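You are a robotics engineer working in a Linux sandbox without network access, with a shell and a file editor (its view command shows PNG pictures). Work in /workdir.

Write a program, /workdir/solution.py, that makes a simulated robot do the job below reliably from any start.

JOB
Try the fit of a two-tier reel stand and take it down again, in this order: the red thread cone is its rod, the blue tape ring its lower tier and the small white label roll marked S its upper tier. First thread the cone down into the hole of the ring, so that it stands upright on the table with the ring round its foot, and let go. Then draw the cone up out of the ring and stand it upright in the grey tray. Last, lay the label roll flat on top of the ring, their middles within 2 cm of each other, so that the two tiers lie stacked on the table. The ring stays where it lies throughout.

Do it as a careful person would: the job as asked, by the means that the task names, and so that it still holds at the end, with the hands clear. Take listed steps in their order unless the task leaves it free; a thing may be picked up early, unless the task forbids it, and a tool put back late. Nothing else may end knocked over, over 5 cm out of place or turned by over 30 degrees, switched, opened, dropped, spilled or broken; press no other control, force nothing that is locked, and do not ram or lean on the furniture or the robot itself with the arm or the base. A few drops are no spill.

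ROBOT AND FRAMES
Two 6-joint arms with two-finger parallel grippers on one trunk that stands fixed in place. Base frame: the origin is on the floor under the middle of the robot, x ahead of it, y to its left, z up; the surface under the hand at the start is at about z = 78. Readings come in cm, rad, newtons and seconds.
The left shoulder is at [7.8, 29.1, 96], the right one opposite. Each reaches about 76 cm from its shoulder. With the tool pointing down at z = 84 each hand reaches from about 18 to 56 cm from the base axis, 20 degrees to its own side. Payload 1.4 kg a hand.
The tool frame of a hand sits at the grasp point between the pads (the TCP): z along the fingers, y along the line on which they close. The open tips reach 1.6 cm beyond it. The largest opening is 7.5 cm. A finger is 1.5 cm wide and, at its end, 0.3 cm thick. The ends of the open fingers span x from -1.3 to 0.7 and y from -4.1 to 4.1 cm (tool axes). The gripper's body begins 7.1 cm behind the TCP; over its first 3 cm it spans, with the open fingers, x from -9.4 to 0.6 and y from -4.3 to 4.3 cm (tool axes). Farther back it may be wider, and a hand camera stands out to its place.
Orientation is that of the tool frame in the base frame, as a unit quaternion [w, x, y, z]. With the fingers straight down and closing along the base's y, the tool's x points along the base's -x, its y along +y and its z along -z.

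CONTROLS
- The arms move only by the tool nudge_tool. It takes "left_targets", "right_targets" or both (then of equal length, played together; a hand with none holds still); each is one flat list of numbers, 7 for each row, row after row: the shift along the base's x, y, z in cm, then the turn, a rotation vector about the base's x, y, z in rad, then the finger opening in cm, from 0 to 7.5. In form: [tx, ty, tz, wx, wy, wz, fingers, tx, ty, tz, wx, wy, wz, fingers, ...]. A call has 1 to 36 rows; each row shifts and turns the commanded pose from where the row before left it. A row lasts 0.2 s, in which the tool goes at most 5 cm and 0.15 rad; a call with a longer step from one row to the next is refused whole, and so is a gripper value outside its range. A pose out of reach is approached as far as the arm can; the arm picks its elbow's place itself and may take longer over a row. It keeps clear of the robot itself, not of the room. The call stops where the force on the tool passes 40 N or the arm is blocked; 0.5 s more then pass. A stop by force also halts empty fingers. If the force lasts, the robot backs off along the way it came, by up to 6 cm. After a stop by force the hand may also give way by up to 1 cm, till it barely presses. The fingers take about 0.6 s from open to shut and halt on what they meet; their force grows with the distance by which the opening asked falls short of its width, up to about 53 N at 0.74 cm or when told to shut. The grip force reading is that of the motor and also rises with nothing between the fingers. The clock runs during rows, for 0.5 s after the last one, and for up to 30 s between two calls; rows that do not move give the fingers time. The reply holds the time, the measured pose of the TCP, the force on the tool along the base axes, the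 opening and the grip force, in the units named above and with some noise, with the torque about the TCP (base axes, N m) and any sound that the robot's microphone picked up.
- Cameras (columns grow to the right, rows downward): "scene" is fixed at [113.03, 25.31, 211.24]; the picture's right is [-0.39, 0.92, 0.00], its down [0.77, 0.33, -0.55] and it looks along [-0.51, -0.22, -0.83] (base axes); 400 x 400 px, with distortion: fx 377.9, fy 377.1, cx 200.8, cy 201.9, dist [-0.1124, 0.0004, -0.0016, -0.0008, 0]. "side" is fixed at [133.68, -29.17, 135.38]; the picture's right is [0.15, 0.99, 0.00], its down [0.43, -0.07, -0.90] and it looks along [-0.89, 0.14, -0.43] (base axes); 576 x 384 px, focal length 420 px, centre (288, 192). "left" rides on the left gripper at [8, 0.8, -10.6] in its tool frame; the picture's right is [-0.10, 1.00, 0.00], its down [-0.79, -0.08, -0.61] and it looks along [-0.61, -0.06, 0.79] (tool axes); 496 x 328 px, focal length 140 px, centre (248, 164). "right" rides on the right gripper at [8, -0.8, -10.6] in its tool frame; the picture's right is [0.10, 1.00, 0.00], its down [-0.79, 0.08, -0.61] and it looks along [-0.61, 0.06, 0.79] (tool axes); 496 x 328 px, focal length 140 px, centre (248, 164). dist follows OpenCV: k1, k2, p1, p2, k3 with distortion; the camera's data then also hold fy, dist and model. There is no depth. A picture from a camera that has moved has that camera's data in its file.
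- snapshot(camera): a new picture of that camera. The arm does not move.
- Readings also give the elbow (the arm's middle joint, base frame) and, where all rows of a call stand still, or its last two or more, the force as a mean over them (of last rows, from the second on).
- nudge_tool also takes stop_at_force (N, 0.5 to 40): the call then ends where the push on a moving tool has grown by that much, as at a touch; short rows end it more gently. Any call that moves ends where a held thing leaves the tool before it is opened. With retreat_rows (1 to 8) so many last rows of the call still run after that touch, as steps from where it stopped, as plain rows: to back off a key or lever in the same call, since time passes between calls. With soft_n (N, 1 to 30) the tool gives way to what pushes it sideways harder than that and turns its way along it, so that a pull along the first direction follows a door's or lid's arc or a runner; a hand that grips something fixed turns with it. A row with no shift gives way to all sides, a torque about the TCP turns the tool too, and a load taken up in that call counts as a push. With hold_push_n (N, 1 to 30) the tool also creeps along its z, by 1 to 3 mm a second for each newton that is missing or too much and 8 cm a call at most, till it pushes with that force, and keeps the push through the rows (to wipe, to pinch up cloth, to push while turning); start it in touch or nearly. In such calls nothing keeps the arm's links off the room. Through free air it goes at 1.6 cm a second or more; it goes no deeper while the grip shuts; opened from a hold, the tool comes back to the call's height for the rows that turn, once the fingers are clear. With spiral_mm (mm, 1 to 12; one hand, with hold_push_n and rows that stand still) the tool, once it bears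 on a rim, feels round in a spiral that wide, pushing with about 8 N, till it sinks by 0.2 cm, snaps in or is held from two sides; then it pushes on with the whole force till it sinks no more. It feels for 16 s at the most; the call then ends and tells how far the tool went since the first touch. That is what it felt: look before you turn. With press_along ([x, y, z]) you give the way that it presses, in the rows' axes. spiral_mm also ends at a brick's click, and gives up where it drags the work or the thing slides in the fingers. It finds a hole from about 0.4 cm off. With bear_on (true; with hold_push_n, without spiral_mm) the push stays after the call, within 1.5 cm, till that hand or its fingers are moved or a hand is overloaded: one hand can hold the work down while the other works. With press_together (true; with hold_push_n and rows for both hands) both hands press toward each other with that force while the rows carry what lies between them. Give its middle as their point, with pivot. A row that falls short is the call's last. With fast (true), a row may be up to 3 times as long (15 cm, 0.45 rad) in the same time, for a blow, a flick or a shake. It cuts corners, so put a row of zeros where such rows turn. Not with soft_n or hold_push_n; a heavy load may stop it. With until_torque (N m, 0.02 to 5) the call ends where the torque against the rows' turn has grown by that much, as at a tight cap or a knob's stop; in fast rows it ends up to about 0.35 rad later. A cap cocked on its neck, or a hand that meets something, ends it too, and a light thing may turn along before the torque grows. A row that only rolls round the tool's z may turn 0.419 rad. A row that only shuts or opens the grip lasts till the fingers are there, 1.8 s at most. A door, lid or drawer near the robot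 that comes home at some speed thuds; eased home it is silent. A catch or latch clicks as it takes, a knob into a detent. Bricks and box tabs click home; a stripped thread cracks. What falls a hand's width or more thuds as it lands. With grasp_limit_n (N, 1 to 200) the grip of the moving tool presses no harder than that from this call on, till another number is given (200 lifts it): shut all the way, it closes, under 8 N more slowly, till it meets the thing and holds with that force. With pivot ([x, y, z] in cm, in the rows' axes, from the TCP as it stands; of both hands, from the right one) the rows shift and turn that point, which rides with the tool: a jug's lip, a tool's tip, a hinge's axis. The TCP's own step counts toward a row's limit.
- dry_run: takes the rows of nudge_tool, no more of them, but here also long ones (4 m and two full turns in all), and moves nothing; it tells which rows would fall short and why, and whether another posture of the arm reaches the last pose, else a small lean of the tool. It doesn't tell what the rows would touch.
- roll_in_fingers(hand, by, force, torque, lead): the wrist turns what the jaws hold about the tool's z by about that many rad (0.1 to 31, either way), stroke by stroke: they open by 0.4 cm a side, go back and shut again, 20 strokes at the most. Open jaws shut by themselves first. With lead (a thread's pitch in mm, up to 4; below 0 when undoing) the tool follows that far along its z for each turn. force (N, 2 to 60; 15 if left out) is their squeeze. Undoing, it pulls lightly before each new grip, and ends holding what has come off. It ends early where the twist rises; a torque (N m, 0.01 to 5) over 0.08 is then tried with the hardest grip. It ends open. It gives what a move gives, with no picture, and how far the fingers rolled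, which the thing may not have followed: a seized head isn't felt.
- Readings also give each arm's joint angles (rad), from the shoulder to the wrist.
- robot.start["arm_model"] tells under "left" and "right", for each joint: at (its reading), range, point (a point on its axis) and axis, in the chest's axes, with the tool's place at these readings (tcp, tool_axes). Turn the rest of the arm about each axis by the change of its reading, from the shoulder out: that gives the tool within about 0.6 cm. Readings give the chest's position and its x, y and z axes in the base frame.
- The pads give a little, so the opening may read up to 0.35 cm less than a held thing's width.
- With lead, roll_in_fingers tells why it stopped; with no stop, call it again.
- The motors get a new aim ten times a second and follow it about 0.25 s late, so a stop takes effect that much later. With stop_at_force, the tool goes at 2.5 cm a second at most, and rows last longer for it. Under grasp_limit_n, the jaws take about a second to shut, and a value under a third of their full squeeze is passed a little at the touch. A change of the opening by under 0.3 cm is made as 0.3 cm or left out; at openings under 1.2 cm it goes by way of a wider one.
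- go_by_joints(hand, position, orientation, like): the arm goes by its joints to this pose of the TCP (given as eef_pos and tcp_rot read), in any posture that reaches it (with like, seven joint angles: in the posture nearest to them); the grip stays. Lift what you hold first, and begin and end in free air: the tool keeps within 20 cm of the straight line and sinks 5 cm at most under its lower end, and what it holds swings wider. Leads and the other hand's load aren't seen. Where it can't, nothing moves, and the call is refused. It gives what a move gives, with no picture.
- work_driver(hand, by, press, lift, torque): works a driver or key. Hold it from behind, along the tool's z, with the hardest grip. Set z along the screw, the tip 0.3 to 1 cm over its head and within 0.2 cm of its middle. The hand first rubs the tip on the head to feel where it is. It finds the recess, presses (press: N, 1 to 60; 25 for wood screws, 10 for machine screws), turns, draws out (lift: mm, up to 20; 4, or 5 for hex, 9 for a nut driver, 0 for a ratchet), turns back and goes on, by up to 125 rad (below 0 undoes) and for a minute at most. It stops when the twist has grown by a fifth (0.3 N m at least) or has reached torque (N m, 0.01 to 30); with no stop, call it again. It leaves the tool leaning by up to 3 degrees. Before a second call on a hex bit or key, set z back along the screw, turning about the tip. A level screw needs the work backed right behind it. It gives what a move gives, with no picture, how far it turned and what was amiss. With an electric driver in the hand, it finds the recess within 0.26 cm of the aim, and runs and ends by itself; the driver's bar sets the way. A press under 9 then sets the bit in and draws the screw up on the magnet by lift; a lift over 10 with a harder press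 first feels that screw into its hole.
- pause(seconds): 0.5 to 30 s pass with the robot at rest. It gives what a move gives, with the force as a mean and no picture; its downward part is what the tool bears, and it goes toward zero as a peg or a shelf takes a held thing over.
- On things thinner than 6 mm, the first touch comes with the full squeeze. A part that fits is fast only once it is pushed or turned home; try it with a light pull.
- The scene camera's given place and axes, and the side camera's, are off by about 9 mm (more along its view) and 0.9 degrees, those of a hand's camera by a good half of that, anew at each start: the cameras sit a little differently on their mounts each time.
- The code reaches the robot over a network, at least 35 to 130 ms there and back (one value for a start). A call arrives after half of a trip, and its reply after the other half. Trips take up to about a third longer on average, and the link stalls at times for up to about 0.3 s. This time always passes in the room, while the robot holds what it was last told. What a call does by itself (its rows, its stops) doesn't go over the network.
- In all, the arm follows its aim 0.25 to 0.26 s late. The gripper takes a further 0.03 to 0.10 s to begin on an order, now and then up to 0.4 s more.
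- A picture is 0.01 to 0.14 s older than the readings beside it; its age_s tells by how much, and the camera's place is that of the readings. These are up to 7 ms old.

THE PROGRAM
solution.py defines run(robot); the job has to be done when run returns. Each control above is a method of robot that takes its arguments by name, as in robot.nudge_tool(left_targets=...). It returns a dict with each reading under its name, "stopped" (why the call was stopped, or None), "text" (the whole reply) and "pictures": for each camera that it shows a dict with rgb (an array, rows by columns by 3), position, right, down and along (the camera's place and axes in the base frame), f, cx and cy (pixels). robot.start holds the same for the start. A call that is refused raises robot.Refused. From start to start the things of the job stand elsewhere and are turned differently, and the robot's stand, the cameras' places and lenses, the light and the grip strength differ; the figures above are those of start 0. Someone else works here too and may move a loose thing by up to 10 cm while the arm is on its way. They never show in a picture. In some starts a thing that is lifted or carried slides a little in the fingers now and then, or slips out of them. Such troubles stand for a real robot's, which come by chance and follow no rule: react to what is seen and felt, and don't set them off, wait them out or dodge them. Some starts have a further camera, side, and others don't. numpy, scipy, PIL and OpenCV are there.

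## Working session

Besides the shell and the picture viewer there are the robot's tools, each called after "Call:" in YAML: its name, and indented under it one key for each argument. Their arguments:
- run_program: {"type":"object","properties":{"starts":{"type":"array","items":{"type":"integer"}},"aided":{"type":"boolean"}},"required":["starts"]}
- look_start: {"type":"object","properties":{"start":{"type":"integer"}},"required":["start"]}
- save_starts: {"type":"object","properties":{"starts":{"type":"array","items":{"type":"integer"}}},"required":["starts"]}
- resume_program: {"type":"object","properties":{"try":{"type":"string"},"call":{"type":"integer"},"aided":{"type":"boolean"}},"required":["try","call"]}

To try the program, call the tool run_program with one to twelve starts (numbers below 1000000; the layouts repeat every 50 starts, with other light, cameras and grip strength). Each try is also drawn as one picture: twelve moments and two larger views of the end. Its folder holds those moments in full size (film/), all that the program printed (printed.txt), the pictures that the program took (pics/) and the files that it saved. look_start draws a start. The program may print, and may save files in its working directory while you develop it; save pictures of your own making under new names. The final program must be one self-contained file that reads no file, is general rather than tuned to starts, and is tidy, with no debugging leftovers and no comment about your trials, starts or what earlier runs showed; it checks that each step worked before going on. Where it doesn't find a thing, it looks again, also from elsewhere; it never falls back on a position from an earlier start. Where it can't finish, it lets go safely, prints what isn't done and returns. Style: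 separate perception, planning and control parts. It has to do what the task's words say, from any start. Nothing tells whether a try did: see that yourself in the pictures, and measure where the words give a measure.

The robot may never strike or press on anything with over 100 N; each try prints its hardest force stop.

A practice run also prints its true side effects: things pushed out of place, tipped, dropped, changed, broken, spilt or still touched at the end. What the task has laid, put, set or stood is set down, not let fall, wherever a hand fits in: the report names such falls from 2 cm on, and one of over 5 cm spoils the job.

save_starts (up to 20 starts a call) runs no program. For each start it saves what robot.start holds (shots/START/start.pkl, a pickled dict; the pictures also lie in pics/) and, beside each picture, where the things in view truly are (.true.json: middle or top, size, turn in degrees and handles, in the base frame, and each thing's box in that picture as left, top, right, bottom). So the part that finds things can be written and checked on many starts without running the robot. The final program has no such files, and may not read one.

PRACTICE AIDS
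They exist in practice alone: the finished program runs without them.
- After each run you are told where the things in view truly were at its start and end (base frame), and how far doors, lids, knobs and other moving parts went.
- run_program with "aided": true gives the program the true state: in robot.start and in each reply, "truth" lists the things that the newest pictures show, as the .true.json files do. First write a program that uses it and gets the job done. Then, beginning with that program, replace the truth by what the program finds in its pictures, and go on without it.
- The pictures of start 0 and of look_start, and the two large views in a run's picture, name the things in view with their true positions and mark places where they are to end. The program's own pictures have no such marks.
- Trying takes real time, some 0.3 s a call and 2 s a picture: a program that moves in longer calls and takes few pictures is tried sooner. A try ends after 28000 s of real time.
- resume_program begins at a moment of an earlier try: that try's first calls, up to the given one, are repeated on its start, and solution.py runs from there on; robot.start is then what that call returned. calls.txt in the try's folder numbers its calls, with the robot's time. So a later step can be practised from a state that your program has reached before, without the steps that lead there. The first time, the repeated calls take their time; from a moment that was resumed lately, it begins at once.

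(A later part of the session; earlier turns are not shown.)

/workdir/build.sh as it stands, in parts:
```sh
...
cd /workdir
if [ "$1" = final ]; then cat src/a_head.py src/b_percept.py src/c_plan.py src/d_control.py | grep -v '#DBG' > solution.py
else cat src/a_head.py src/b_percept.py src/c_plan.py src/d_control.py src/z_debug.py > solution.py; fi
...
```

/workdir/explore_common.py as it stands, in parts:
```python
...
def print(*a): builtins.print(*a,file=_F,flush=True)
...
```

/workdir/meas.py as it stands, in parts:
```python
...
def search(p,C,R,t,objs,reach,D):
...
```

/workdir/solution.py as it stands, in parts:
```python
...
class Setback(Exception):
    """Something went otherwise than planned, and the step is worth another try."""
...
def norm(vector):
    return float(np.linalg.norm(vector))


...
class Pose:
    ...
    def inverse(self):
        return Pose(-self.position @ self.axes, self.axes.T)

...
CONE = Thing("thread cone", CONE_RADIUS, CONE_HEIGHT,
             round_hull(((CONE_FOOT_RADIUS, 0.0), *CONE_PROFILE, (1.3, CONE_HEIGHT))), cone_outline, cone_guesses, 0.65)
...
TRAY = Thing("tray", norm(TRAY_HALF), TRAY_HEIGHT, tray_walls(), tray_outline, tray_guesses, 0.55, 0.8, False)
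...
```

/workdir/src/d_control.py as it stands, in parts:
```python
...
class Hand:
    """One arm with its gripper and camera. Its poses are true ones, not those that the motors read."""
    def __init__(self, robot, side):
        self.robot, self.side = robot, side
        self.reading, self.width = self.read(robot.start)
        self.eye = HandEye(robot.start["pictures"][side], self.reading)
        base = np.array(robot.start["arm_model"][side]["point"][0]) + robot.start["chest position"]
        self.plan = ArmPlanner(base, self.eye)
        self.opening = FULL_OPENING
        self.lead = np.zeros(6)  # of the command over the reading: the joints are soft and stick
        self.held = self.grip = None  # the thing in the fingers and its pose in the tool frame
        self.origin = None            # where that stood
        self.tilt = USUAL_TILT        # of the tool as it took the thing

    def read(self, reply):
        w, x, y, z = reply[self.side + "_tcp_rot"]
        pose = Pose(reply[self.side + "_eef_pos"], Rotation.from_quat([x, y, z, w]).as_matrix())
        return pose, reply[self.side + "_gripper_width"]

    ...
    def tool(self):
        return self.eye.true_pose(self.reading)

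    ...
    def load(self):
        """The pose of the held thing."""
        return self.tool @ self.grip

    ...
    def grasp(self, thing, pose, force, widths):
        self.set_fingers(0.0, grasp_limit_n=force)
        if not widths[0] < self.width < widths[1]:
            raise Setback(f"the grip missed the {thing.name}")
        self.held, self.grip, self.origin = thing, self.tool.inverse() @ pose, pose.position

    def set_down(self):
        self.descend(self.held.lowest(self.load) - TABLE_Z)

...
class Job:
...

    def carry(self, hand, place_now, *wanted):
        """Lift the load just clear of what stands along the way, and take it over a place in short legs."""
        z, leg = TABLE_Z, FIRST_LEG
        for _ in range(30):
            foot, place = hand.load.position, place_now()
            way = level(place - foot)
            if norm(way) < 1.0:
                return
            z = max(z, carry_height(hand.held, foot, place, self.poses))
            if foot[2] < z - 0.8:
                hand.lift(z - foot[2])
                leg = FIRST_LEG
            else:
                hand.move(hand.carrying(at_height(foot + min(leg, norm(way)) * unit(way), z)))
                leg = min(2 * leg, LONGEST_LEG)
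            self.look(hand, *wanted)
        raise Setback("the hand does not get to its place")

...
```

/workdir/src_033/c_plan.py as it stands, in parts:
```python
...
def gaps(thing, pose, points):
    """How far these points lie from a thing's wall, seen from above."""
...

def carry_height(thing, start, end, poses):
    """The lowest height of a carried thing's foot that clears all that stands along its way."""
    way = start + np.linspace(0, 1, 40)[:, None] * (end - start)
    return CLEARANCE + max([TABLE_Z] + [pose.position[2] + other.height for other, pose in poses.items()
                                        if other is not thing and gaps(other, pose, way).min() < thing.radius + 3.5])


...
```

View /workdir/v/s35.png

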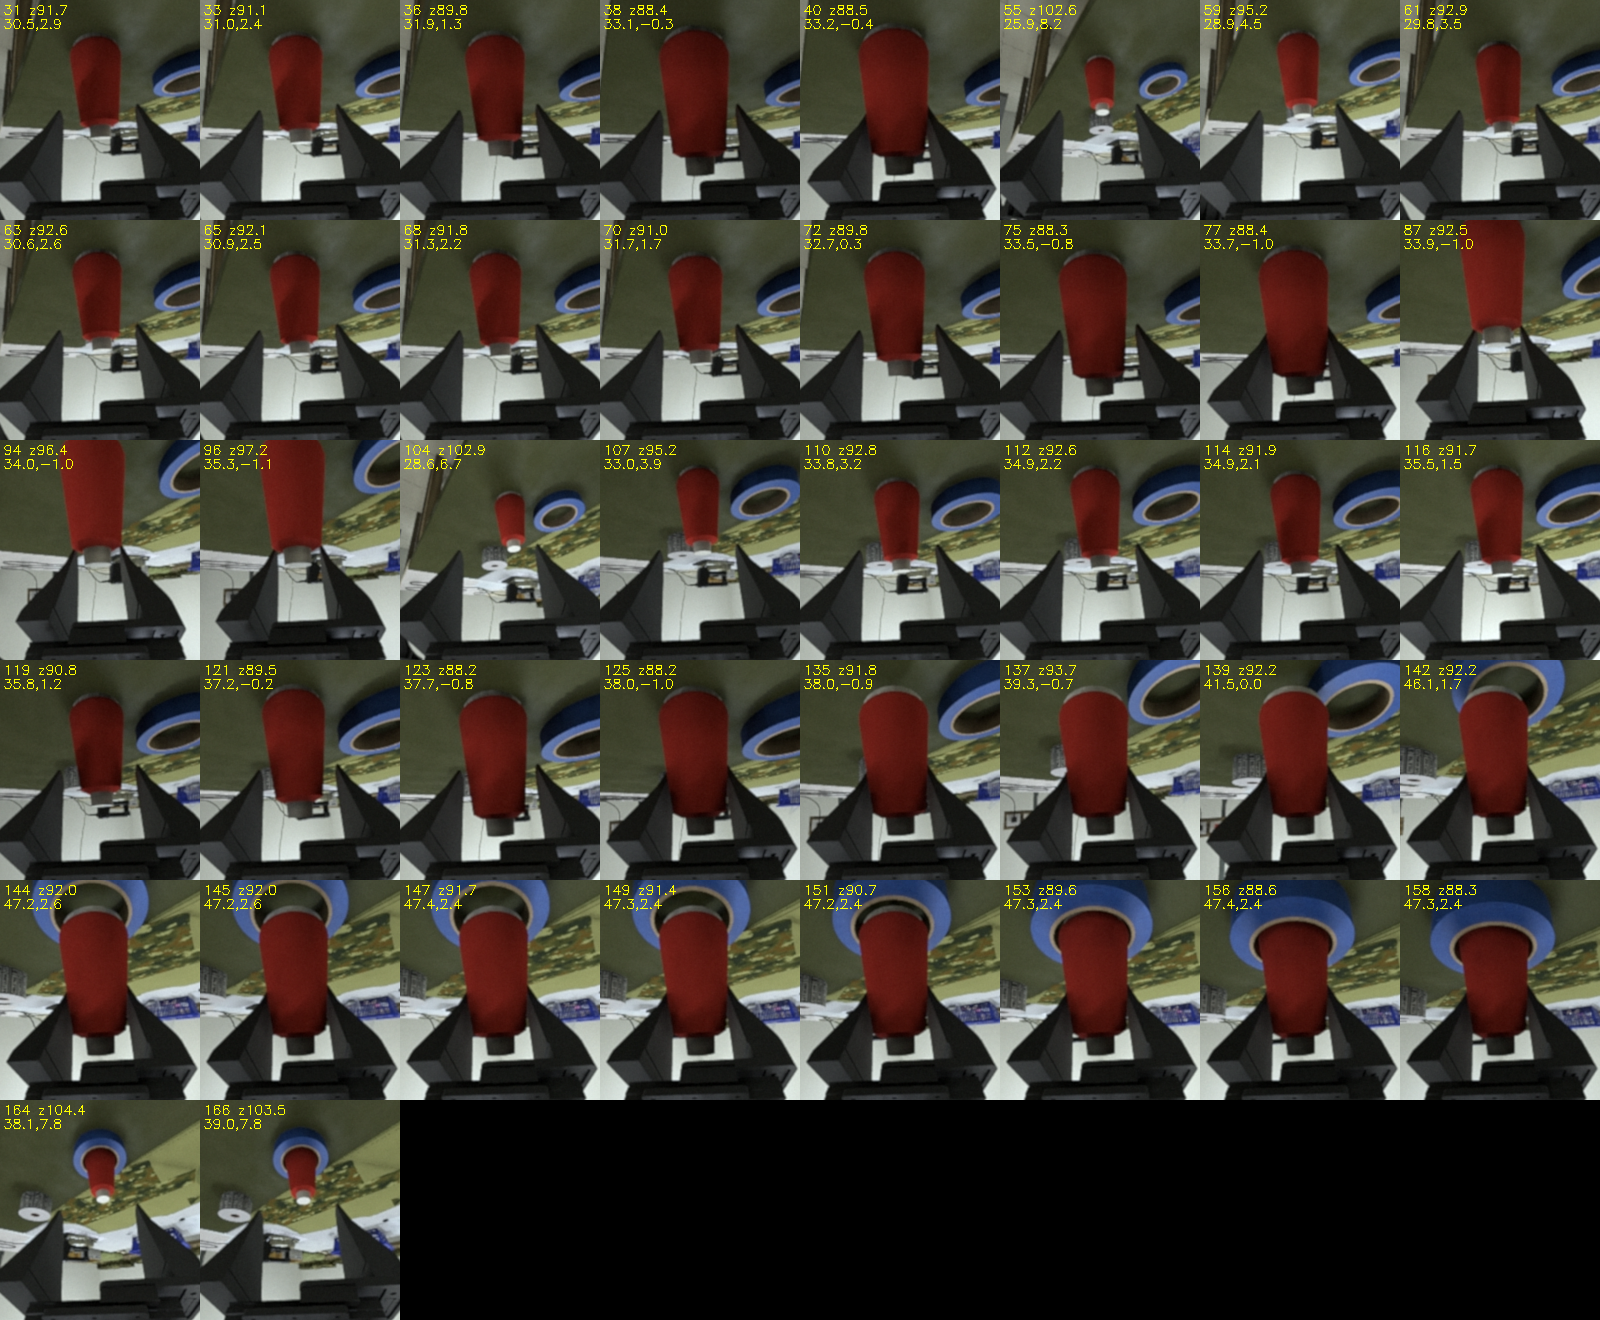

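View /workdir/v/s36.png

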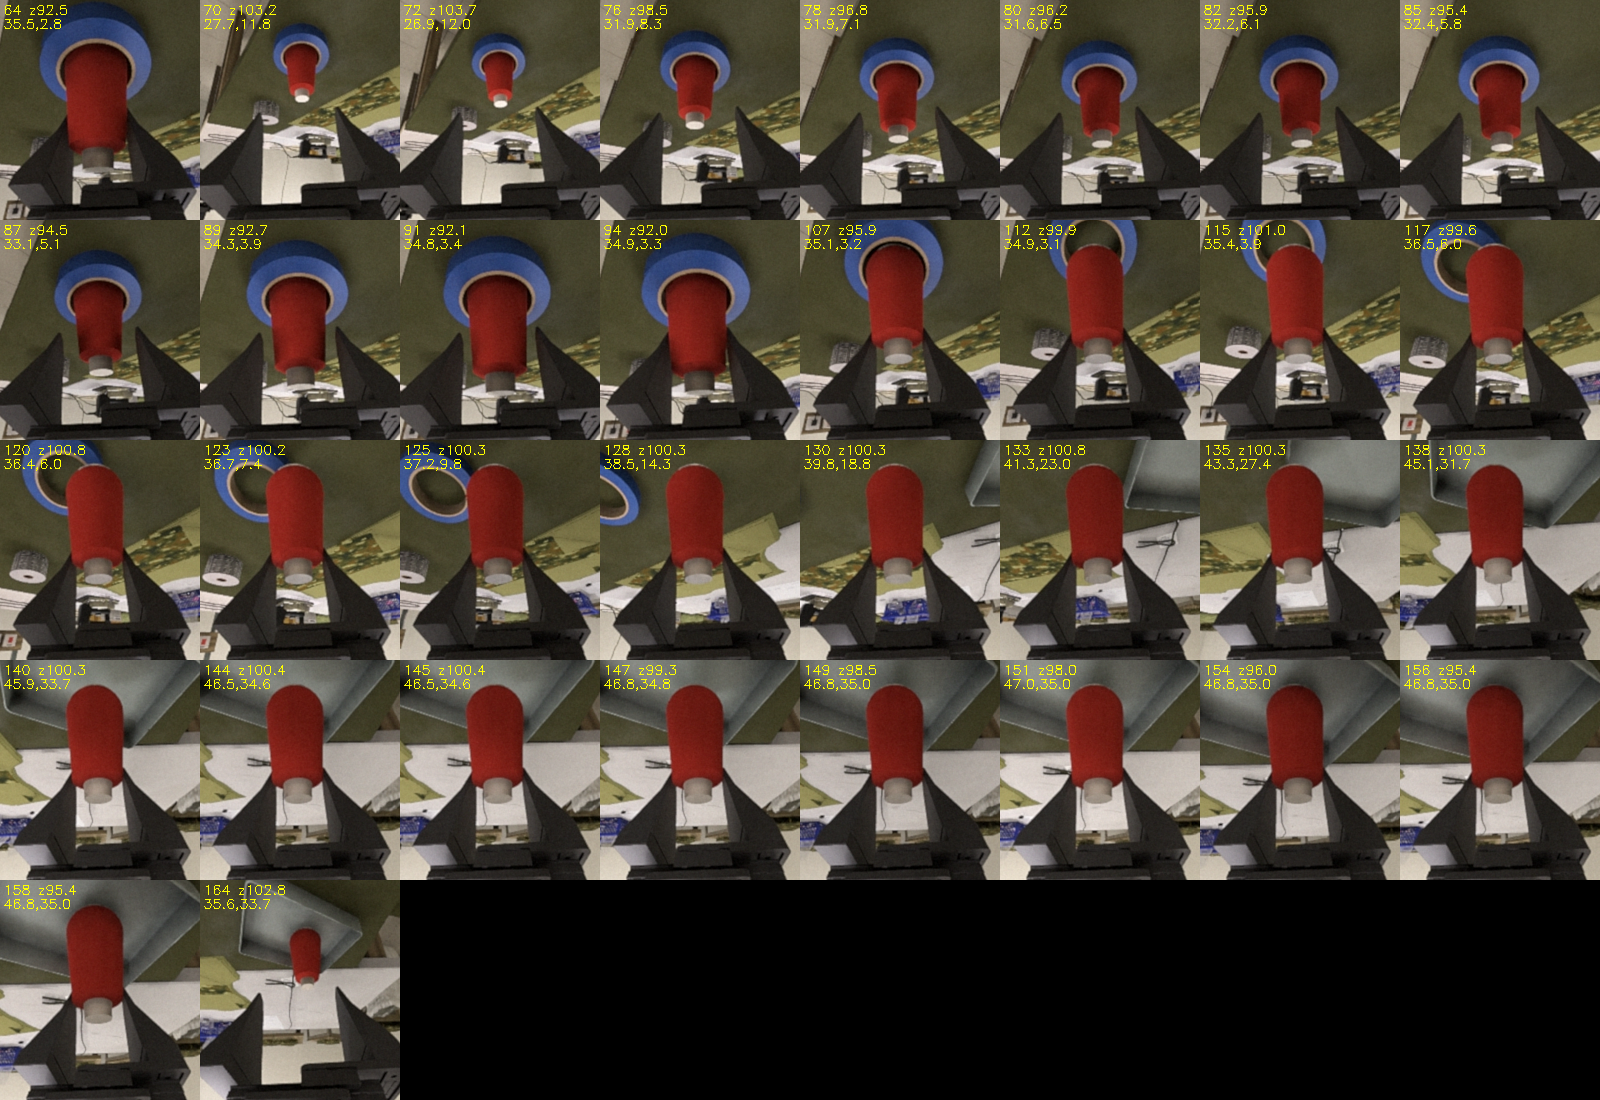

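View /workdir/v/s39.png

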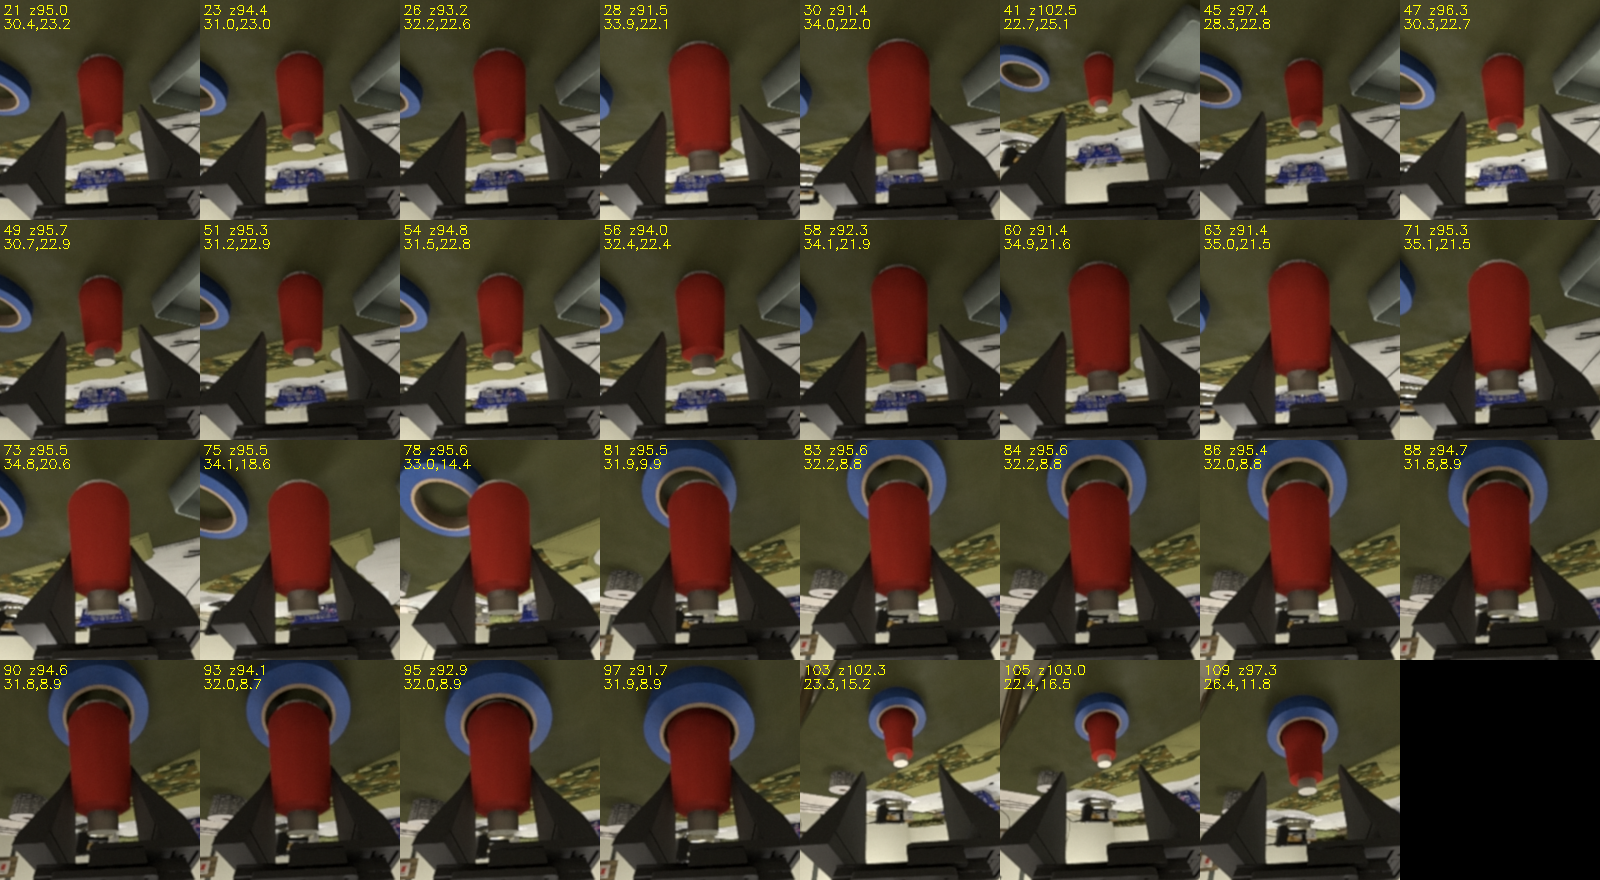

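```bash
cd /workdir && ls runs | cut -d_ -f1 | uniq -c | tr '\n' ' '; echo; python3 - <<'E'
import glob,re
for d in sorted(glob.glob('runs/0[123]*_start*')):
    try: L=open(d+'/printed.txt').read().splitlines()
    except: continue
    cur=None;seq=[];out=[]
    for l in L:
        if '== put' in l:
            cur=l
            if seq: out.append(seq)
            seq=[('cone' if 'cone' in l.split('put')[1][:14] else 'roll')+('>tray' if 'tray' in l else '>ring')]
        m=re.search(r' w ([\d.]+) ([\d.-]+)',l)
        if m and seq and seq[0].startswith('cone'):
            w=float(m[1])
            if w<6.5 and (len(seq)==1 or not isinstance(seq[-1],float) or abs(seq[-1]-w)>0.3): seq.append(round(w,1))
        if 'SETBACK' in l and seq and seq[0].startswith('cone'): seq.append(l.split('SETBACK')[1].strip()[:40])
    if seq: out.append(seq)
    o=[s for s in out if s[0].startswith('cone') and sum(isinstance(x,float) for x in s)>1]
    if o and d[5:8] in('012','019','020','023','028','032'): print(d,o)
E
```

```text
      1 003       4 004       3 005       1 006       1 007       1 008       6 009      10 010       9 011      10 012       6 013       5 014       6 015       6 016       6 017       6 018      10 019      12 020       8 021       3 022      12 023       1 024       1 025       1 026       1 027      12 028       1 029       1 030       1 031      12 032      10 033 
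```

```bash
cd /workdir && cat src/z_debug.py; cat audit.py; cat summ.py
```

```text
# ================= development harness
import pickle, os, traceback
np.set_printoptions(precision=2, suppress=True, linewidth=200)
_F = open("out.txt", "w"); _LOG = []; _TRUTH = {}
_NAMES = {"thread cone": "thread cone", "tape ring": "masking tape", "label roll": "label roll", "tray": "sorting tray"}
def trace(*a):
    print(*[round(float(x), 2) if isinstance(x, (float, np.floating)) else x for x in a], file=_F, flush=True)
def trace_look(job, hand, view, seen):
    txt = []
    for t, st in seen.items():
        p = job.table.poses[t]; tr = _TRUTH.get(_NAMES[t.name])
        s = f"{t.name.split()[-1]}{'' if st else '*'} {p.position}"
        if not st: s += f" ax{np.degrees(p.axis[:2]).round(1)}"
        if tr: s += f" T{tr.get('centre', tr.get('top'))[:2]} z{tr.get('foot_top_z', [0])[0]} t{tr.get('tilt')}"
        txt.append(s)
    trace(f"LOOK {len(_LOG)} {hand.side} tcp", hand.tool.position, "err", np.degrees(hand.eye.error[:3]).round(1), hand.eye.error[3], " | ".join(txt))
    im = np.ascontiguousarray(view.rgb[..., ::-1].astype(np.uint8)); im = cv2.resize(im, None, fx=2, fy=2, interpolation=cv2.INTER_CUBIC)
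    for t in seen:
        p = job.table.poses[t]
        for u in view.project(p.apply(t.outline(p.inverse().apply(view.camera.position))[:, :3])):
            if abs(u).max() < 2000: cv2.circle(im, (int(u[0] * 2 + 1), int(u[1] * 2 + 1)), 1, (0, 255, 0), -1)
    cv2.imwrite(f"ov{len(_LOG):03d}.jpg", im[:480, 96:-96])
class _Proxy:
    def __init__(s, r): s._r = r; s.start = r.start; s.Refused = r.Refused; s._note(r.start)
    def _note(s, r):
        for t in r.get("truth", []): _TRUTH[t["name"]] = t
    def __getattr__(s, n):
        def f(**k):
            r = getattr(s._r, n)(**k); _LOG.append((n, k, r)); s._note(r); return r
        return f
_run = run
def run(robot):
    try: _run(_Proxy(robot))
    except Exception: traceback.print_exc(file=_F); print(traceback.format_exc().splitlines()[-1][:200])
    finally: _F.flush(); pickle.dump((robot.start, _LOG), open("log.pkl", "wb"))
import sys,glob,pickle,numpy as np
N={'thread cone':'cone','label roll':'roll','masking tape':'ring','sorting tray':'tray'}
for a in sys.argv[1:]:
  for d in sorted(glob.glob(f'runs/{a}_*'),key=lambda x:int(x.split('start')[1])):
    st,log=pickle.load(open(d+'/log.pkl','rb')); T={}; ev=[]; op={'left':7.5,'right':7.5}; fmax=0; first={}
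    def upd(r):
        for t in r.get('truth',[]):
            if t['name'] in N: T[N[t['name']]]=(np.array(t['centre']),t.get('tilt')); first.setdefault(N[t['name']],np.array(t['centre']))
    upd(st); pos={s:np.array(st[s+'_eef_pos']) for s in op}
    for i,(n,k,r) in enumerate(log):
        P=dict(T); upd(r)
        if r.get('heard'): ev.append(f"HEARD@{i+1}")
        if n!='nudge_tool': continue
        s='left' if 'left_targets' in k else 'right'; o=k[s+'_targets'][-1]; th='cone' if s=='left' else 'roll'
        fmax=max(fmax,np.linalg.norm(r[s+'_wrist_force'])); dz=r[s+'_eef_pos'][2]-pos[s][2]; pos[s]=np.array(r[s+'_eef_pos'])
        if th in P:
            fall=P[th][0][2]-T[th][0][2]
            if op[s]==0 and o>0:
                e=f"{th} rel drop{fall:.1f} t{T[th][1]}"
                off=np.linalg.norm((T[th][0]-T['ring'][0])[:2])
                if off<8: e+=f" off{off:.1f} z{T[th][0][2]}"
                ev.append(e)
            elif fall>0.6 and fall+min(dz,0)>0.6: ev.append(f"{th} FELL/SLID {fall+min(dz,0):.1f}@{i+1}")
            elif o>0 and -fall>0.6: ev.append(f"{th} ROSE-OPEN {-fall:.1f}@{i+1}")
        op[s]=o
    print(d[5:],'Fmax %.0f'%fmax,'tray %.1f'%np.linalg.norm(T['tray'][0]-first['tray']),'|',' ; '.join(ev))
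import sys,glob,pickle,re,numpy as np
def summ(d):
    st,log=pickle.load(open(d+'/log.pkl','rb'))
    txt=open(d+'/out.txt').read().splitlines()
    ev=[l for l in txt if l.startswith(('!!','==','placed','Traceback','<run','mount')) or 'stopped in' in l or 'heard' in l or (l.startswith('hanging') and float(l.split()[-1])>0.3)]
    T={}; ring=[]
    for t in st.get('truth',[]): T[t['name']]=t
    for n,k,r in log:
        for t in r.get('truth',[]):
            T[t['name']]=t
            if t['name']=='masking tape': ring.append(t['centre'][:2])
    out=[]
    for l in ev:
        if l.startswith('=='): out.append('T'+l.split()[-1].split('.')[0])
        elif l.startswith('mount'): out.append('m'+l.split()[-1])
        elif l.startswith('placed'): out.append('P'+re.sub(r'\s+',' ',l[7:]).replace('True','+').replace('False','-').replace(' ',''))
        elif l.startswith('!!'): out.append('!'+l[11:70])
        elif 'heard' in l: out.append('HEARD')
        elif 'stopped in' in l: pass
        else: out.append(l[:100])
    s=''
    if ring:
        ring=np.array(ring); s+=' ringmove %.1f'%np.linalg.norm(ring-ring[0],axis=1).max()
        if 'label roll' in T: s+=' roll-ring %.1f z%.1f t%s'%(np.linalg.norm(np.array(T['label roll']['centre'][:2])-ring[-1]),T['label roll']['centre'][2],T['label roll']['tilt'])
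    print(d.split('/')[-1],len(log),s,' '.join(out))
for a in sys.argv[1:]:
    for d in sorted(glob.glob(f'runs/{a}_*'),key=lambda x:int(x.split('start')[1])): summ(d)
```

```bash
cd /workdir && cat > necks.py <<'E'
import glob,pickle,numpy as np,sys
for run in sys.argv[1:]:
  for d in sorted(glob.glob(f'runs/{run}_start*')):
    try: st,log=pickle.load(open(d+'/log.pkl','rb'))
    except Exception as e: continue
    T=None;seqs=[];cur=None;op=7.5
    for i,(n,k,r) in enumerate(log):
        for t in r.get('truth',[]):
            if t['name']=='thread cone': T=t
        if n!='nudge_tool' or 'left_targets' not in k: continue
        o=k['left_targets'][-1]; w=r['left_gripper_width']
        if o==0:
            if op>0: cur=[]; seqs.append(cur)
            if not cur or abs(cur[-1][1]-w)>0.25: cur.append((i+1,round(w,1),T and T['centre'][2],T and T.get('tilt')))
        elif op==0: cur.append(('open',i+1,T and T['centre'][2],T and T.get('tilt')))
        op=o
    o=[s for s in seqs if len(s)>2]
    for s in o: print(d[5:],s)
E
python3 necks.py 009 010 011 012 019 020 023 028 032
```

```text
009_start0 [(71, 5.4, 83.9, 0), (91, 5.1, 88.8, 1), ('open', 104, 84.3, 0)]
010_start10 [(73, 5.4, 83.9, 0), (85, 2.3, 84.5, 16), (86, 0.0, 84.5, 16), ('open', 87, 84.5, 16)]
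010_start20 [(23, 5.4, 83.9, 0), (143, 5.0, 88.7, 2), ('open', 193, 83.9, 0)]
010_start6 [(23, 5.2, 83.9, 0), (37, 0.7, 83.9, 0), ('open', 38, 83.9, 0)]
010_start7 [(31, 5.2, 83.9, 0), (47, 1.1, 83.9, 0), ('open', 48, 83.9, 0)]
010_start8 [(23, 5.1, 83.9, 0), (249, 4.6, 85.4, 4), ('open', 265, 83.9, 0)]
012_start14 [(31, 5.5, 83.9, 0), (49, 1.0, 84.0, 2), ('open', 50, 83.9, 0)]
020_start28 [(76, 5.4, 83.9, 0), (84, 0.6, 84.5, 17), ('open', 85, 84.5, 17)]
020_start53 [(23, 5.5, 83.9, 0), (38, 5.0, 86.1, 10), ('open', 49, 83.9, 0)]
020_start58 [(23, 5.3, 83.9, 0), (34, 2.8, 83.9, 0), ('open', 35, 83.9, 0)]
020_start58 [(138, 5.5, 83.9, 0), (156, 3.9, 86.4, 1), ('open', 157, 86.4, 0)]
020_start58 [(177, 5.5, 86.4, 0), (183, 5.0, 86.4, 1), (205, 4.7, 89.6, 1), (226, 0.0, 83.9, 0), ('open', 227, 83.9, 0)]
023_start150 [(82, 5.5, 83.9, 0), (98, 5.2, 89.1, 1), ('open', 125, 84.3, 0)]
023_start156 [(82, 5.5, 83.9, 0), (123, 5.2, 84.4, 1), ('open', 125, 84.3, 0)]
023_start53 [(78, 5.5, 83.9, 0), (91, 4.5, 86.5, 2), ('open', 130, 84.3, 0)]
028_start201 [(79, 5.5, 83.9, 0), (87, 0.9, 84.3, 9), ('open', 88, 83.9, 0)]
028_start201 [(110, 5.5, 83.9, 0), (130, 5.2, 89.2, 2), ('open', 171, 84.3, 0)]
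028_start207 [(25, 5.4, 83.9, 0), (30, 5.1, 83.9, 0), (58, 4.8, 84.1, 3), ('open', 60, 83.9, 0)]
028_start209 [(79, 5.4, 83.9, 0), (109, 4.9, 89.0, 1), ('open', 131, 84.3, 0)]
028_start212 [(77, 5.5, 83.9, 0), (92, 5.2, 89.2, 2), ('open', 120, 84.3, 0)]
028_start221 [(84, 5.5, 83.9, 0), (104, 5.1, 89.2, 3), ('open', 124, 84.3, 0)]
028_start222 [(79, 5.5, 83.9, 0), (99, 5.1, 89.2, 3), ('open', 119, 84.3, 0)]
```

```bash
cd /workdir && python3 - <<'E'
p='src/d_control.py'
s=open(p).read()
def rep(a,b):
    global s
    assert s.count(a)==1,a
    s=s.replace(a,b)
rep('''        self.origin = None            # where that stood
''','''        self.origin = None            # where that stood
        self.least_width = 0.0        # of a sound grip on it
''')
rep('''        self.held, self.grip, self.origin = thing, self.tool.inverse() @ pose, pose.position
''','''        self.held, self.grip = thing, self.tool.inverse() @ pose
        self.origin, self.least_width = pose.position, widths[0]
''')
rep('''    def carry(self, hand, place_now, *wanted):
''','''    def check_hold(self, hand):
        """If the load has slid to the fingertips, set it down for a new grip as soon as there is room below."""
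        thing, foot = hand.held, hand.load.position
        if hand.width < hand.least_width and (norm(foot - hand.origin) < 2.0 or has_room(thing, foot, self.poses)):
            hand.set_down()
            hand.held = None
            raise Setback(f"the {thing.name} has slid to the fingertips")

    def carry(self, hand, place_now, *wanted):
''')
rep('''                return
            z = max(z, carry_height(''','''                return
            self.check_hold(hand)
            z = max(z, carry_height(''')
open(p,'w').write(s)
p='src/c_plan.py'
s=open(p).read()
rep('''def carry_height(''','''def has_room(thing, place, poses):
    """Whether a thing can be set down at this place clear of all others."""
    return all(gaps(other, pose, place[None])[0] > thing.radius + 1.5
               for other, pose in poses.items() if other is not thing)


def carry_height(''')
open(p,'w').write(s)
E
./build.sh && cat >> solution.py <<'E'

# ---- probe: the first grip of each cone step is on the neck, to exercise check_hold
_pick = Job.pick; _done = set(); _grasp = Hand.grasp; _check = Job.check_hold; _state = {"n": 0, "neck": False}
def pick(self, hand, thing, base):
    global CONE_GRIP_HEIGHT
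    _state["neck"] = thing is CONE and base not in _done
    CONE_GRIP_HEIGHT = 11.7 if _state["neck"] else 7.4
    _state["n"] = 0; _state["wait"] = 0 if (base is TRAY and int(self.robot.start["left_eef_pos"][0] * 100) % 2) else 2
    try: _pick(self, hand, thing, base)
    finally: CONE_GRIP_HEIGHT = 7.4
    _done.add(base)
def grasp(self, thing, pose, force, widths):
    _grasp(self, thing, pose, force, (2.0, 6.4) if _state["neck"] and thing is CONE else widths); self.least_width = widths[0]
def check_hold(self, hand):
    _state["n"] += 1
    if _state["n"] > _state["wait"]: _check(self, hand)
Job.pick = pick; Hand.grasp = grasp; Job.check_hold = check_hold
E
python3 -m py_compile solution.py
```

```text
(no output)
```

Call:
run_program:
  starts: [301,302,304,306,309,312]
  aided: true

```text
start 301: the program ran to its end; ended at 234 s after 241 calls; force stops 0; side effects: none; picture: runs/034_start301/film.png
truly, at the start (base frame, cm): thread cone middle [42.7, 18.3, 83.9], turned 44.0 degrees; olive table leaf top [51.5, -3.0, 78.0], turned -90.0 degrees; label tray top [60.9, 36.9, 78.4], turned 18.0 degrees; label roll middle [52.2, -19.4, 80.9], turned -22.0 degrees; masking tape middle [57.9, -1.6, 79.2], turned -90.0 degrees; sorting tray middle [60.9, 36.9, 80.0], turned 18.0 degrees
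truly, at the end (base frame, cm): thread cone middle [62.2, 35.4, 84.3], turned 68.0 degrees; olive table leaf top [51.5, -3.0, 78.0], turned -90.0 degrees; label tray top [60.9, 36.9, 78.4], turned 18.0 degrees; label roll middle [58.0, -1.4, 83.4], turned -7.0 degrees; masking tape middle [57.8, -1.6, 79.2], turned -90.0 degrees; sorting tray middle [60.9, 36.9, 80.0], turned 18.0 degrees
Trying again: the thread cone has slid to the fingertips.

start 302: the program ran to its end; ended at 280 s after 261 calls; force stops 0; side effects: thread cone was let fall 5 cm into its place; picture: runs/034_start302/film.png
truly, at the start (base frame, cm): thread cone middle [48.9, 17.4, 83.9], turned -85.0 degrees; olive table leaf top [51.5, -3.0, 78.0], turned -90.0 degrees; label tray top [54.7, 35.8, 78.4], turned -132.0 degrees; label roll middle [43.0, -13.0, 80.9], turned -31.0 degrees; masking tape middle [48.6, 4.1, 79.2], turned -90.0 degrees; sorting tray middle [54.7, 35.8, 80.0], turned -132.0 degrees
truly, at the end (base frame, cm): thread cone middle [55.1, 36.2, 84.3], turned -88.0 degrees; olive table leaf top [51.5, -3.0, 78.0], turned -90.0 degrees; label tray top [54.8, 35.7, 78.4], turned -132.0 degrees; label roll middle [48.4, 4.0, 83.4], turned -16.0 degrees; masking tape middle [48.6, 4.1, 79.2], turned -90.0 degrees; sorting tray middle [54.8, 35.7, 80.0], turned -132.0 degrees
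Trying again: the thread cone has moved.
Trying again: the thread cone has moved.
Trying again: the thread cone has slipped out of the fingers.
Trying again: stopped in row 4 (left hand): the held thing left the tool; the commanded pose is now the measured one.
Trying again: the thread cone does not come down.

start 304: the program ran to its end; ended at 289 s after 292 calls; force stops 0; side effects: none; picture: runs/034_start304/film.png
truly, at the start (base frame, cm): thread cone middle [53.4, 11.2, 83.9], turned 168.0 degrees; olive table leaf top [51.5, -8.0, 78.0], turned -90.0 degrees; label tray top [59.1, 30.8, 78.4], turned -24.0 degrees; label roll middle [58.9, -28.3, 80.9], turned -136.0 degrees; masking tape middle [54.5, -4.0, 79.2], turned -90.0 degrees; sorting tray middle [59.1, 30.8, 80.0], turned -24.0 degrees
truly, at the end (base frame, cm): thread cone middle [59.4, 30.9, 84.3], turned -165.0 degrees; olive table leaf top [51.5, -8.0, 78.0], turned -90.0 degrees; label tray top [59.1, 30.8, 78.4], turned -24.0 degrees; label roll middle [54.7, -3.8, 83.4], turned -110.0 degrees; masking tape middle [54.5, -4.0, 79.2], turned -90.0 degrees; sorting tray middle [59.1, 30.8, 80.0], turned -24.0 degrees
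Trying again: the thread cone has moved.
Trying again: the thread cone has slid to the fingertips.
Trying again: the thread cone has slid to the fingertips.
Trying again: the thread cone does not come down.

start 306: the program ran to its end; ended at 272 s after 276 calls; force stops 0; side effects: none; picture: runs/034_start306/film.png
truly, at the start (base frame, cm): thread cone middle [38.2, 8.0, 83.9], turned -129.0 degrees; olive table leaf top [46.5, -3.0, 78.0], turned -90.0 degrees; label tray top [52.0, 13.4, 78.4], turned -86.0 degrees; label roll middle [38.0, -23.8, 80.9], turned -125.0 degrees; masking tape middle [55.8, -7.1, 79.2], turned -90.0 degrees; sorting tray middle [52.0, 13.4, 80.0], turned -86.0 degrees
truly, at the end (base frame, cm): thread cone middle [52.1, 13.2, 84.3], turned -116.0 degrees; olive table leaf top [46.5, -3.0, 78.0], turned -90.0 degrees; label tray top [52.0, 13.4, 78.4], turned -86.0 degrees; label roll middle [55.8, -6.9, 83.4], turned -109.0 degrees; masking tape middle [55.8, -7.1, 79.2], turned -90.0 degrees; sorting tray middle [52.0, 13.4, 80.0], turned -86.0 degrees
Trying again: the thread cone has slid to the fingertips.
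Trying again: the thread cone has slid to the fingertips.
Trying again: the label roll has moved.

start 309: the program ran to its end; ended at 344 s after 334 calls; force stops 0; side effects: none; picture: runs/034_start309/film.png
truly, at the start (base frame, cm): thread cone middle [36.3, 4.7, 83.9], turned -151.0 degrees; olive table leaf top [46.5, -8.0, 78.0], turned -90.0 degrees; label tray top [55.8, 33.4, 78.4], turned -33.0 degrees; label roll middle [48.3, -34.0, 80.9], turned -170.0 degrees; masking tape middle [55.8, -11.2, 79.2], turned -90.0 degrees; sorting tray middle [55.8, 33.4, 80.0], turned -33.0 degrees
truly, at the end (base frame, cm): thread cone middle [56.0, 32.2, 84.3], turned -114.0 degrees; olive table leaf top [46.5, -8.0, 78.0], turned -90.0 degrees; label tray top [55.8, 33.4, 78.4], turned -33.0 degrees; label roll middle [56.1, -11.7, 83.4], turned -145.0 degrees; masking tape middle [55.8, -11.2, 79.2], turned -90.0 degrees; sorting tray middle [55.8, 33.4, 80.0], turned -33.0 degrees
Trying again: the thread cone has moved.
Trying again: the thread cone has slid to the fingertips.
Trying again: stopped in row 4 (left hand): the held thing left the tool; the commanded pose is now the measured one.
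Trying again: the thread cone has slipped out of the fingers.
Trying again: the thread cone has moved.
Trying again: the thread cone has slid to the fingertips.

start 312: the program ran to its end; ended at 292 s after 273 calls; force stops 0; side effects: none; picture: runs/034_start312/film.png
truly, at the start (base frame, cm): thread cone middle [38.6, 12.2, 83.9], turned 132.0 degrees; olive table leaf top [46.5, -8.0, 78.0], turned -90.0 degrees; label tray top [45.3, 30.8, 78.4], turned -139.0 degrees; label roll middle [44.2, -37.5, 80.9], turned -69.0 degrees; masking tape middle [42.6, -3.4, 79.2], turned -90.0 degrees; sorting tray middle [45.3, 30.8, 80.0], turned -139.0 degrees
truly, at the end (base frame, cm): thread cone middle [45.8, 31.1, 84.3], turned -178.0 degrees; olive table leaf top [46.5, -8.0, 78.0], turned -90.0 degrees; label tray top [45.3, 30.8, 78.4], turned -139.0 degrees; label roll middle [43.0, -3.6, 83.4], turned -20.0 degrees; masking tape middle [42.5, -3.3, 79.2], turned -90.0 degrees; sorting tray middle [45.3, 30.8, 80.0], turned -139.0 degrees
Trying again: the thread cone has moved.
Trying again: the thread cone has moved.
Trying again: the thread cone has moved.
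Trying again: the thread cone has moved.
Trying again: the thread cone has moved.
Trying again: the thread cone has slid to the fingertips.
```

```bash
cd /workdir && python3 summ.py 034; python3 audit.py 034; python3 necks.py 034; grep -n -E "SETBACK|== |placed|touch" runs/034_start302/out.txt
```

```text
034_start301 241  ringmove 0.1 roll-ring 0.3 z83.4 t0 m0.97 T50 !the thread cone has slid to the fingertips T31 P+[-0.690.29] T36 P+[-0.810.18] m0.97 T31 P+[0.150.13]
034_start302 261  ringmove 0.0 roll-ring 0.2 z83.4 t0 m0.95 T24 P+[-0.31-0.04] T24 !the thread cone has moved T24 !the thread cone has moved T24 !the thread cone has slipped out of the fingers T24 !stopped in row 4 (left hand): the held thing left the tool; !the thread cone does not come down P+[-0.31-0.2] m0.96 T29 P+[-0.2-0.1]
034_start304 292  ringmove 0.0 roll-ring 0.3 z83.4 t0 m0.96 T40 !the thread cone has moved T35 !the thread cone has slid to the fingertips T30 P+[-0.290.12] T36 !the thread cone has slid to the fingertips T32 !the thread cone does not come down P+[0.660.36] m0.97 T26 P+[0.160.11]
034_start306 276  ringmove 0.0 roll-ring 0.2 z83.4 t0 m0.96 T45 !the thread cone has slid to the fingertips T35 P+[-0.350.17] T43 !the thread cone has slid to the fingertips T39 P+[0.220.46] m0.95 T25 !the label roll has moved T24 P+[-0.040.21]
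034_start309 334  ringmove 0.0 roll-ring 0.6 z83.4 t0 m0.98 T56 !the thread cone has moved T43 !the thread cone has slid to the fingertips T38 !stopped in row 4 (left hand): the held thing left the tool; !the thread cone has slipped out of the fingers T39 P+[1.2-0.92] T42 !the thread cone has moved T50 !the thread cone has slid to the fingertips T46 P+[-0.640.15] m0.96 T24 P+[0.2-0.52]
034_start312 273  ringmove 0.1 roll-ring 0.6 z83.4 t0 m0.93 T24 !the thread cone has moved T24 P+[-0.290.2] T24 !the thread cone has moved T24 !the thread cone has moved T24 !the thread cone has moved T24 !the thread cone has moved T24 !the thread cone has slid to the fingertips T24 P+[-0.26-0.03] m0.98 T24 P+[0.54-0.26]
034_start301 Fmax 17 tray 0.0 | cone rel drop0.0 t0 ; cone rel drop0.0 t0 off0.2 z83.9 ; cone rel drop0.4 t0 ; roll rel drop0.0 t0 off0.3 z83.4
034_start302 Fmax 13 tray 0.1 | cone rel drop0.0 t0 off0.2 z83.9 ; cone FELL/SLID 5.5@117 ; cone rel drop0.0 t0 ; cone FELL/SLID 0.9@146 ; cone rel drop0.1 t0 ; roll rel drop0.0 t0 off0.2 z83.4
034_start304 Fmax 16 tray 0.0 | cone rel drop0.0 t0 ; cone rel drop0.1 t0 off0.1 z83.9 ; cone rel drop0.0 t0 off0.1 z83.9 ; cone rel drop0.0 t0 ; roll rel drop0.0 t0 off0.3 z83.4
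034_start306 Fmax 16 tray 0.0 | cone rel drop0.0 t0 ; cone rel drop0.0 t0 off0.1 z83.9 ; cone rel drop0.0 t0 off0.1 z83.9 ; cone rel drop0.4 t0 ; roll rel drop0.1 t0 off0.2 z83.4
034_start309 Fmax 16 tray 0.0 | cone rel drop0.1 t0 ; cone FELL/SLID 1.7@89 ; cone FELL/SLID 2.4@102 ; cone rel drop0.0 t0 ; cone rel drop0.0 t0 off0.3 z83.9 ; cone rel drop0.0 t0 off0.3 z83.9 ; cone FELL/SLID 0.7@237 ; cone rel drop0.5 t0 ; roll rel drop0.0 t0 off0.6 z83.4
034_start312 Fmax 12 tray 0.0 | cone rel drop0.0 t0 off0.1 z83.9 ; cone rel drop0.2 t0 ; cone rel drop0.1 t0 ; roll rel drop0.0 t0 off0.6 z83.4
034_start302 [(95, 4.5, 83.9, 0), (117, 1.0, 84.3, 0), ('open', 118, 84.3, 0)]
034_start302 [(140, 5.5, 84.3, 0), (146, 4.9, 84.4, 2), ('open', 196, 84.3, 0)]
034_start309 [(83, 5.4, 83.9, 0), (89, 4.1, 83.9, 0), (102, 1.5, 83.9, 0), ('open', 103, 83.9, 0)]
18:== put thread cone tape ring tilt 24.06
151:placed? True [-0.31 -0.04]
156:== put thread cone tray tilt 24.06
162:!! SETBACK the thread cone has moved
170:== put thread cone tray tilt 24.06
178:!! SETBACK the thread cone has moved
186:== put thread cone tray tilt 24.06
298:!! SETBACK the thread cone has slipped out of the fingers
306:== put thread cone tray tilt 24.06
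361:!! SETBACK stopped in row 4 (left hand): the held thing left the tool; the commanded pose is now the measured one
418:touch at 3.37
419:!! SETBACK the thread cone does not come down
474:placed? True [-0.31 -0.2 ]
488:== put label roll tape ring tilt 29.91
613:placed? True [-0.2 -0.1]
```

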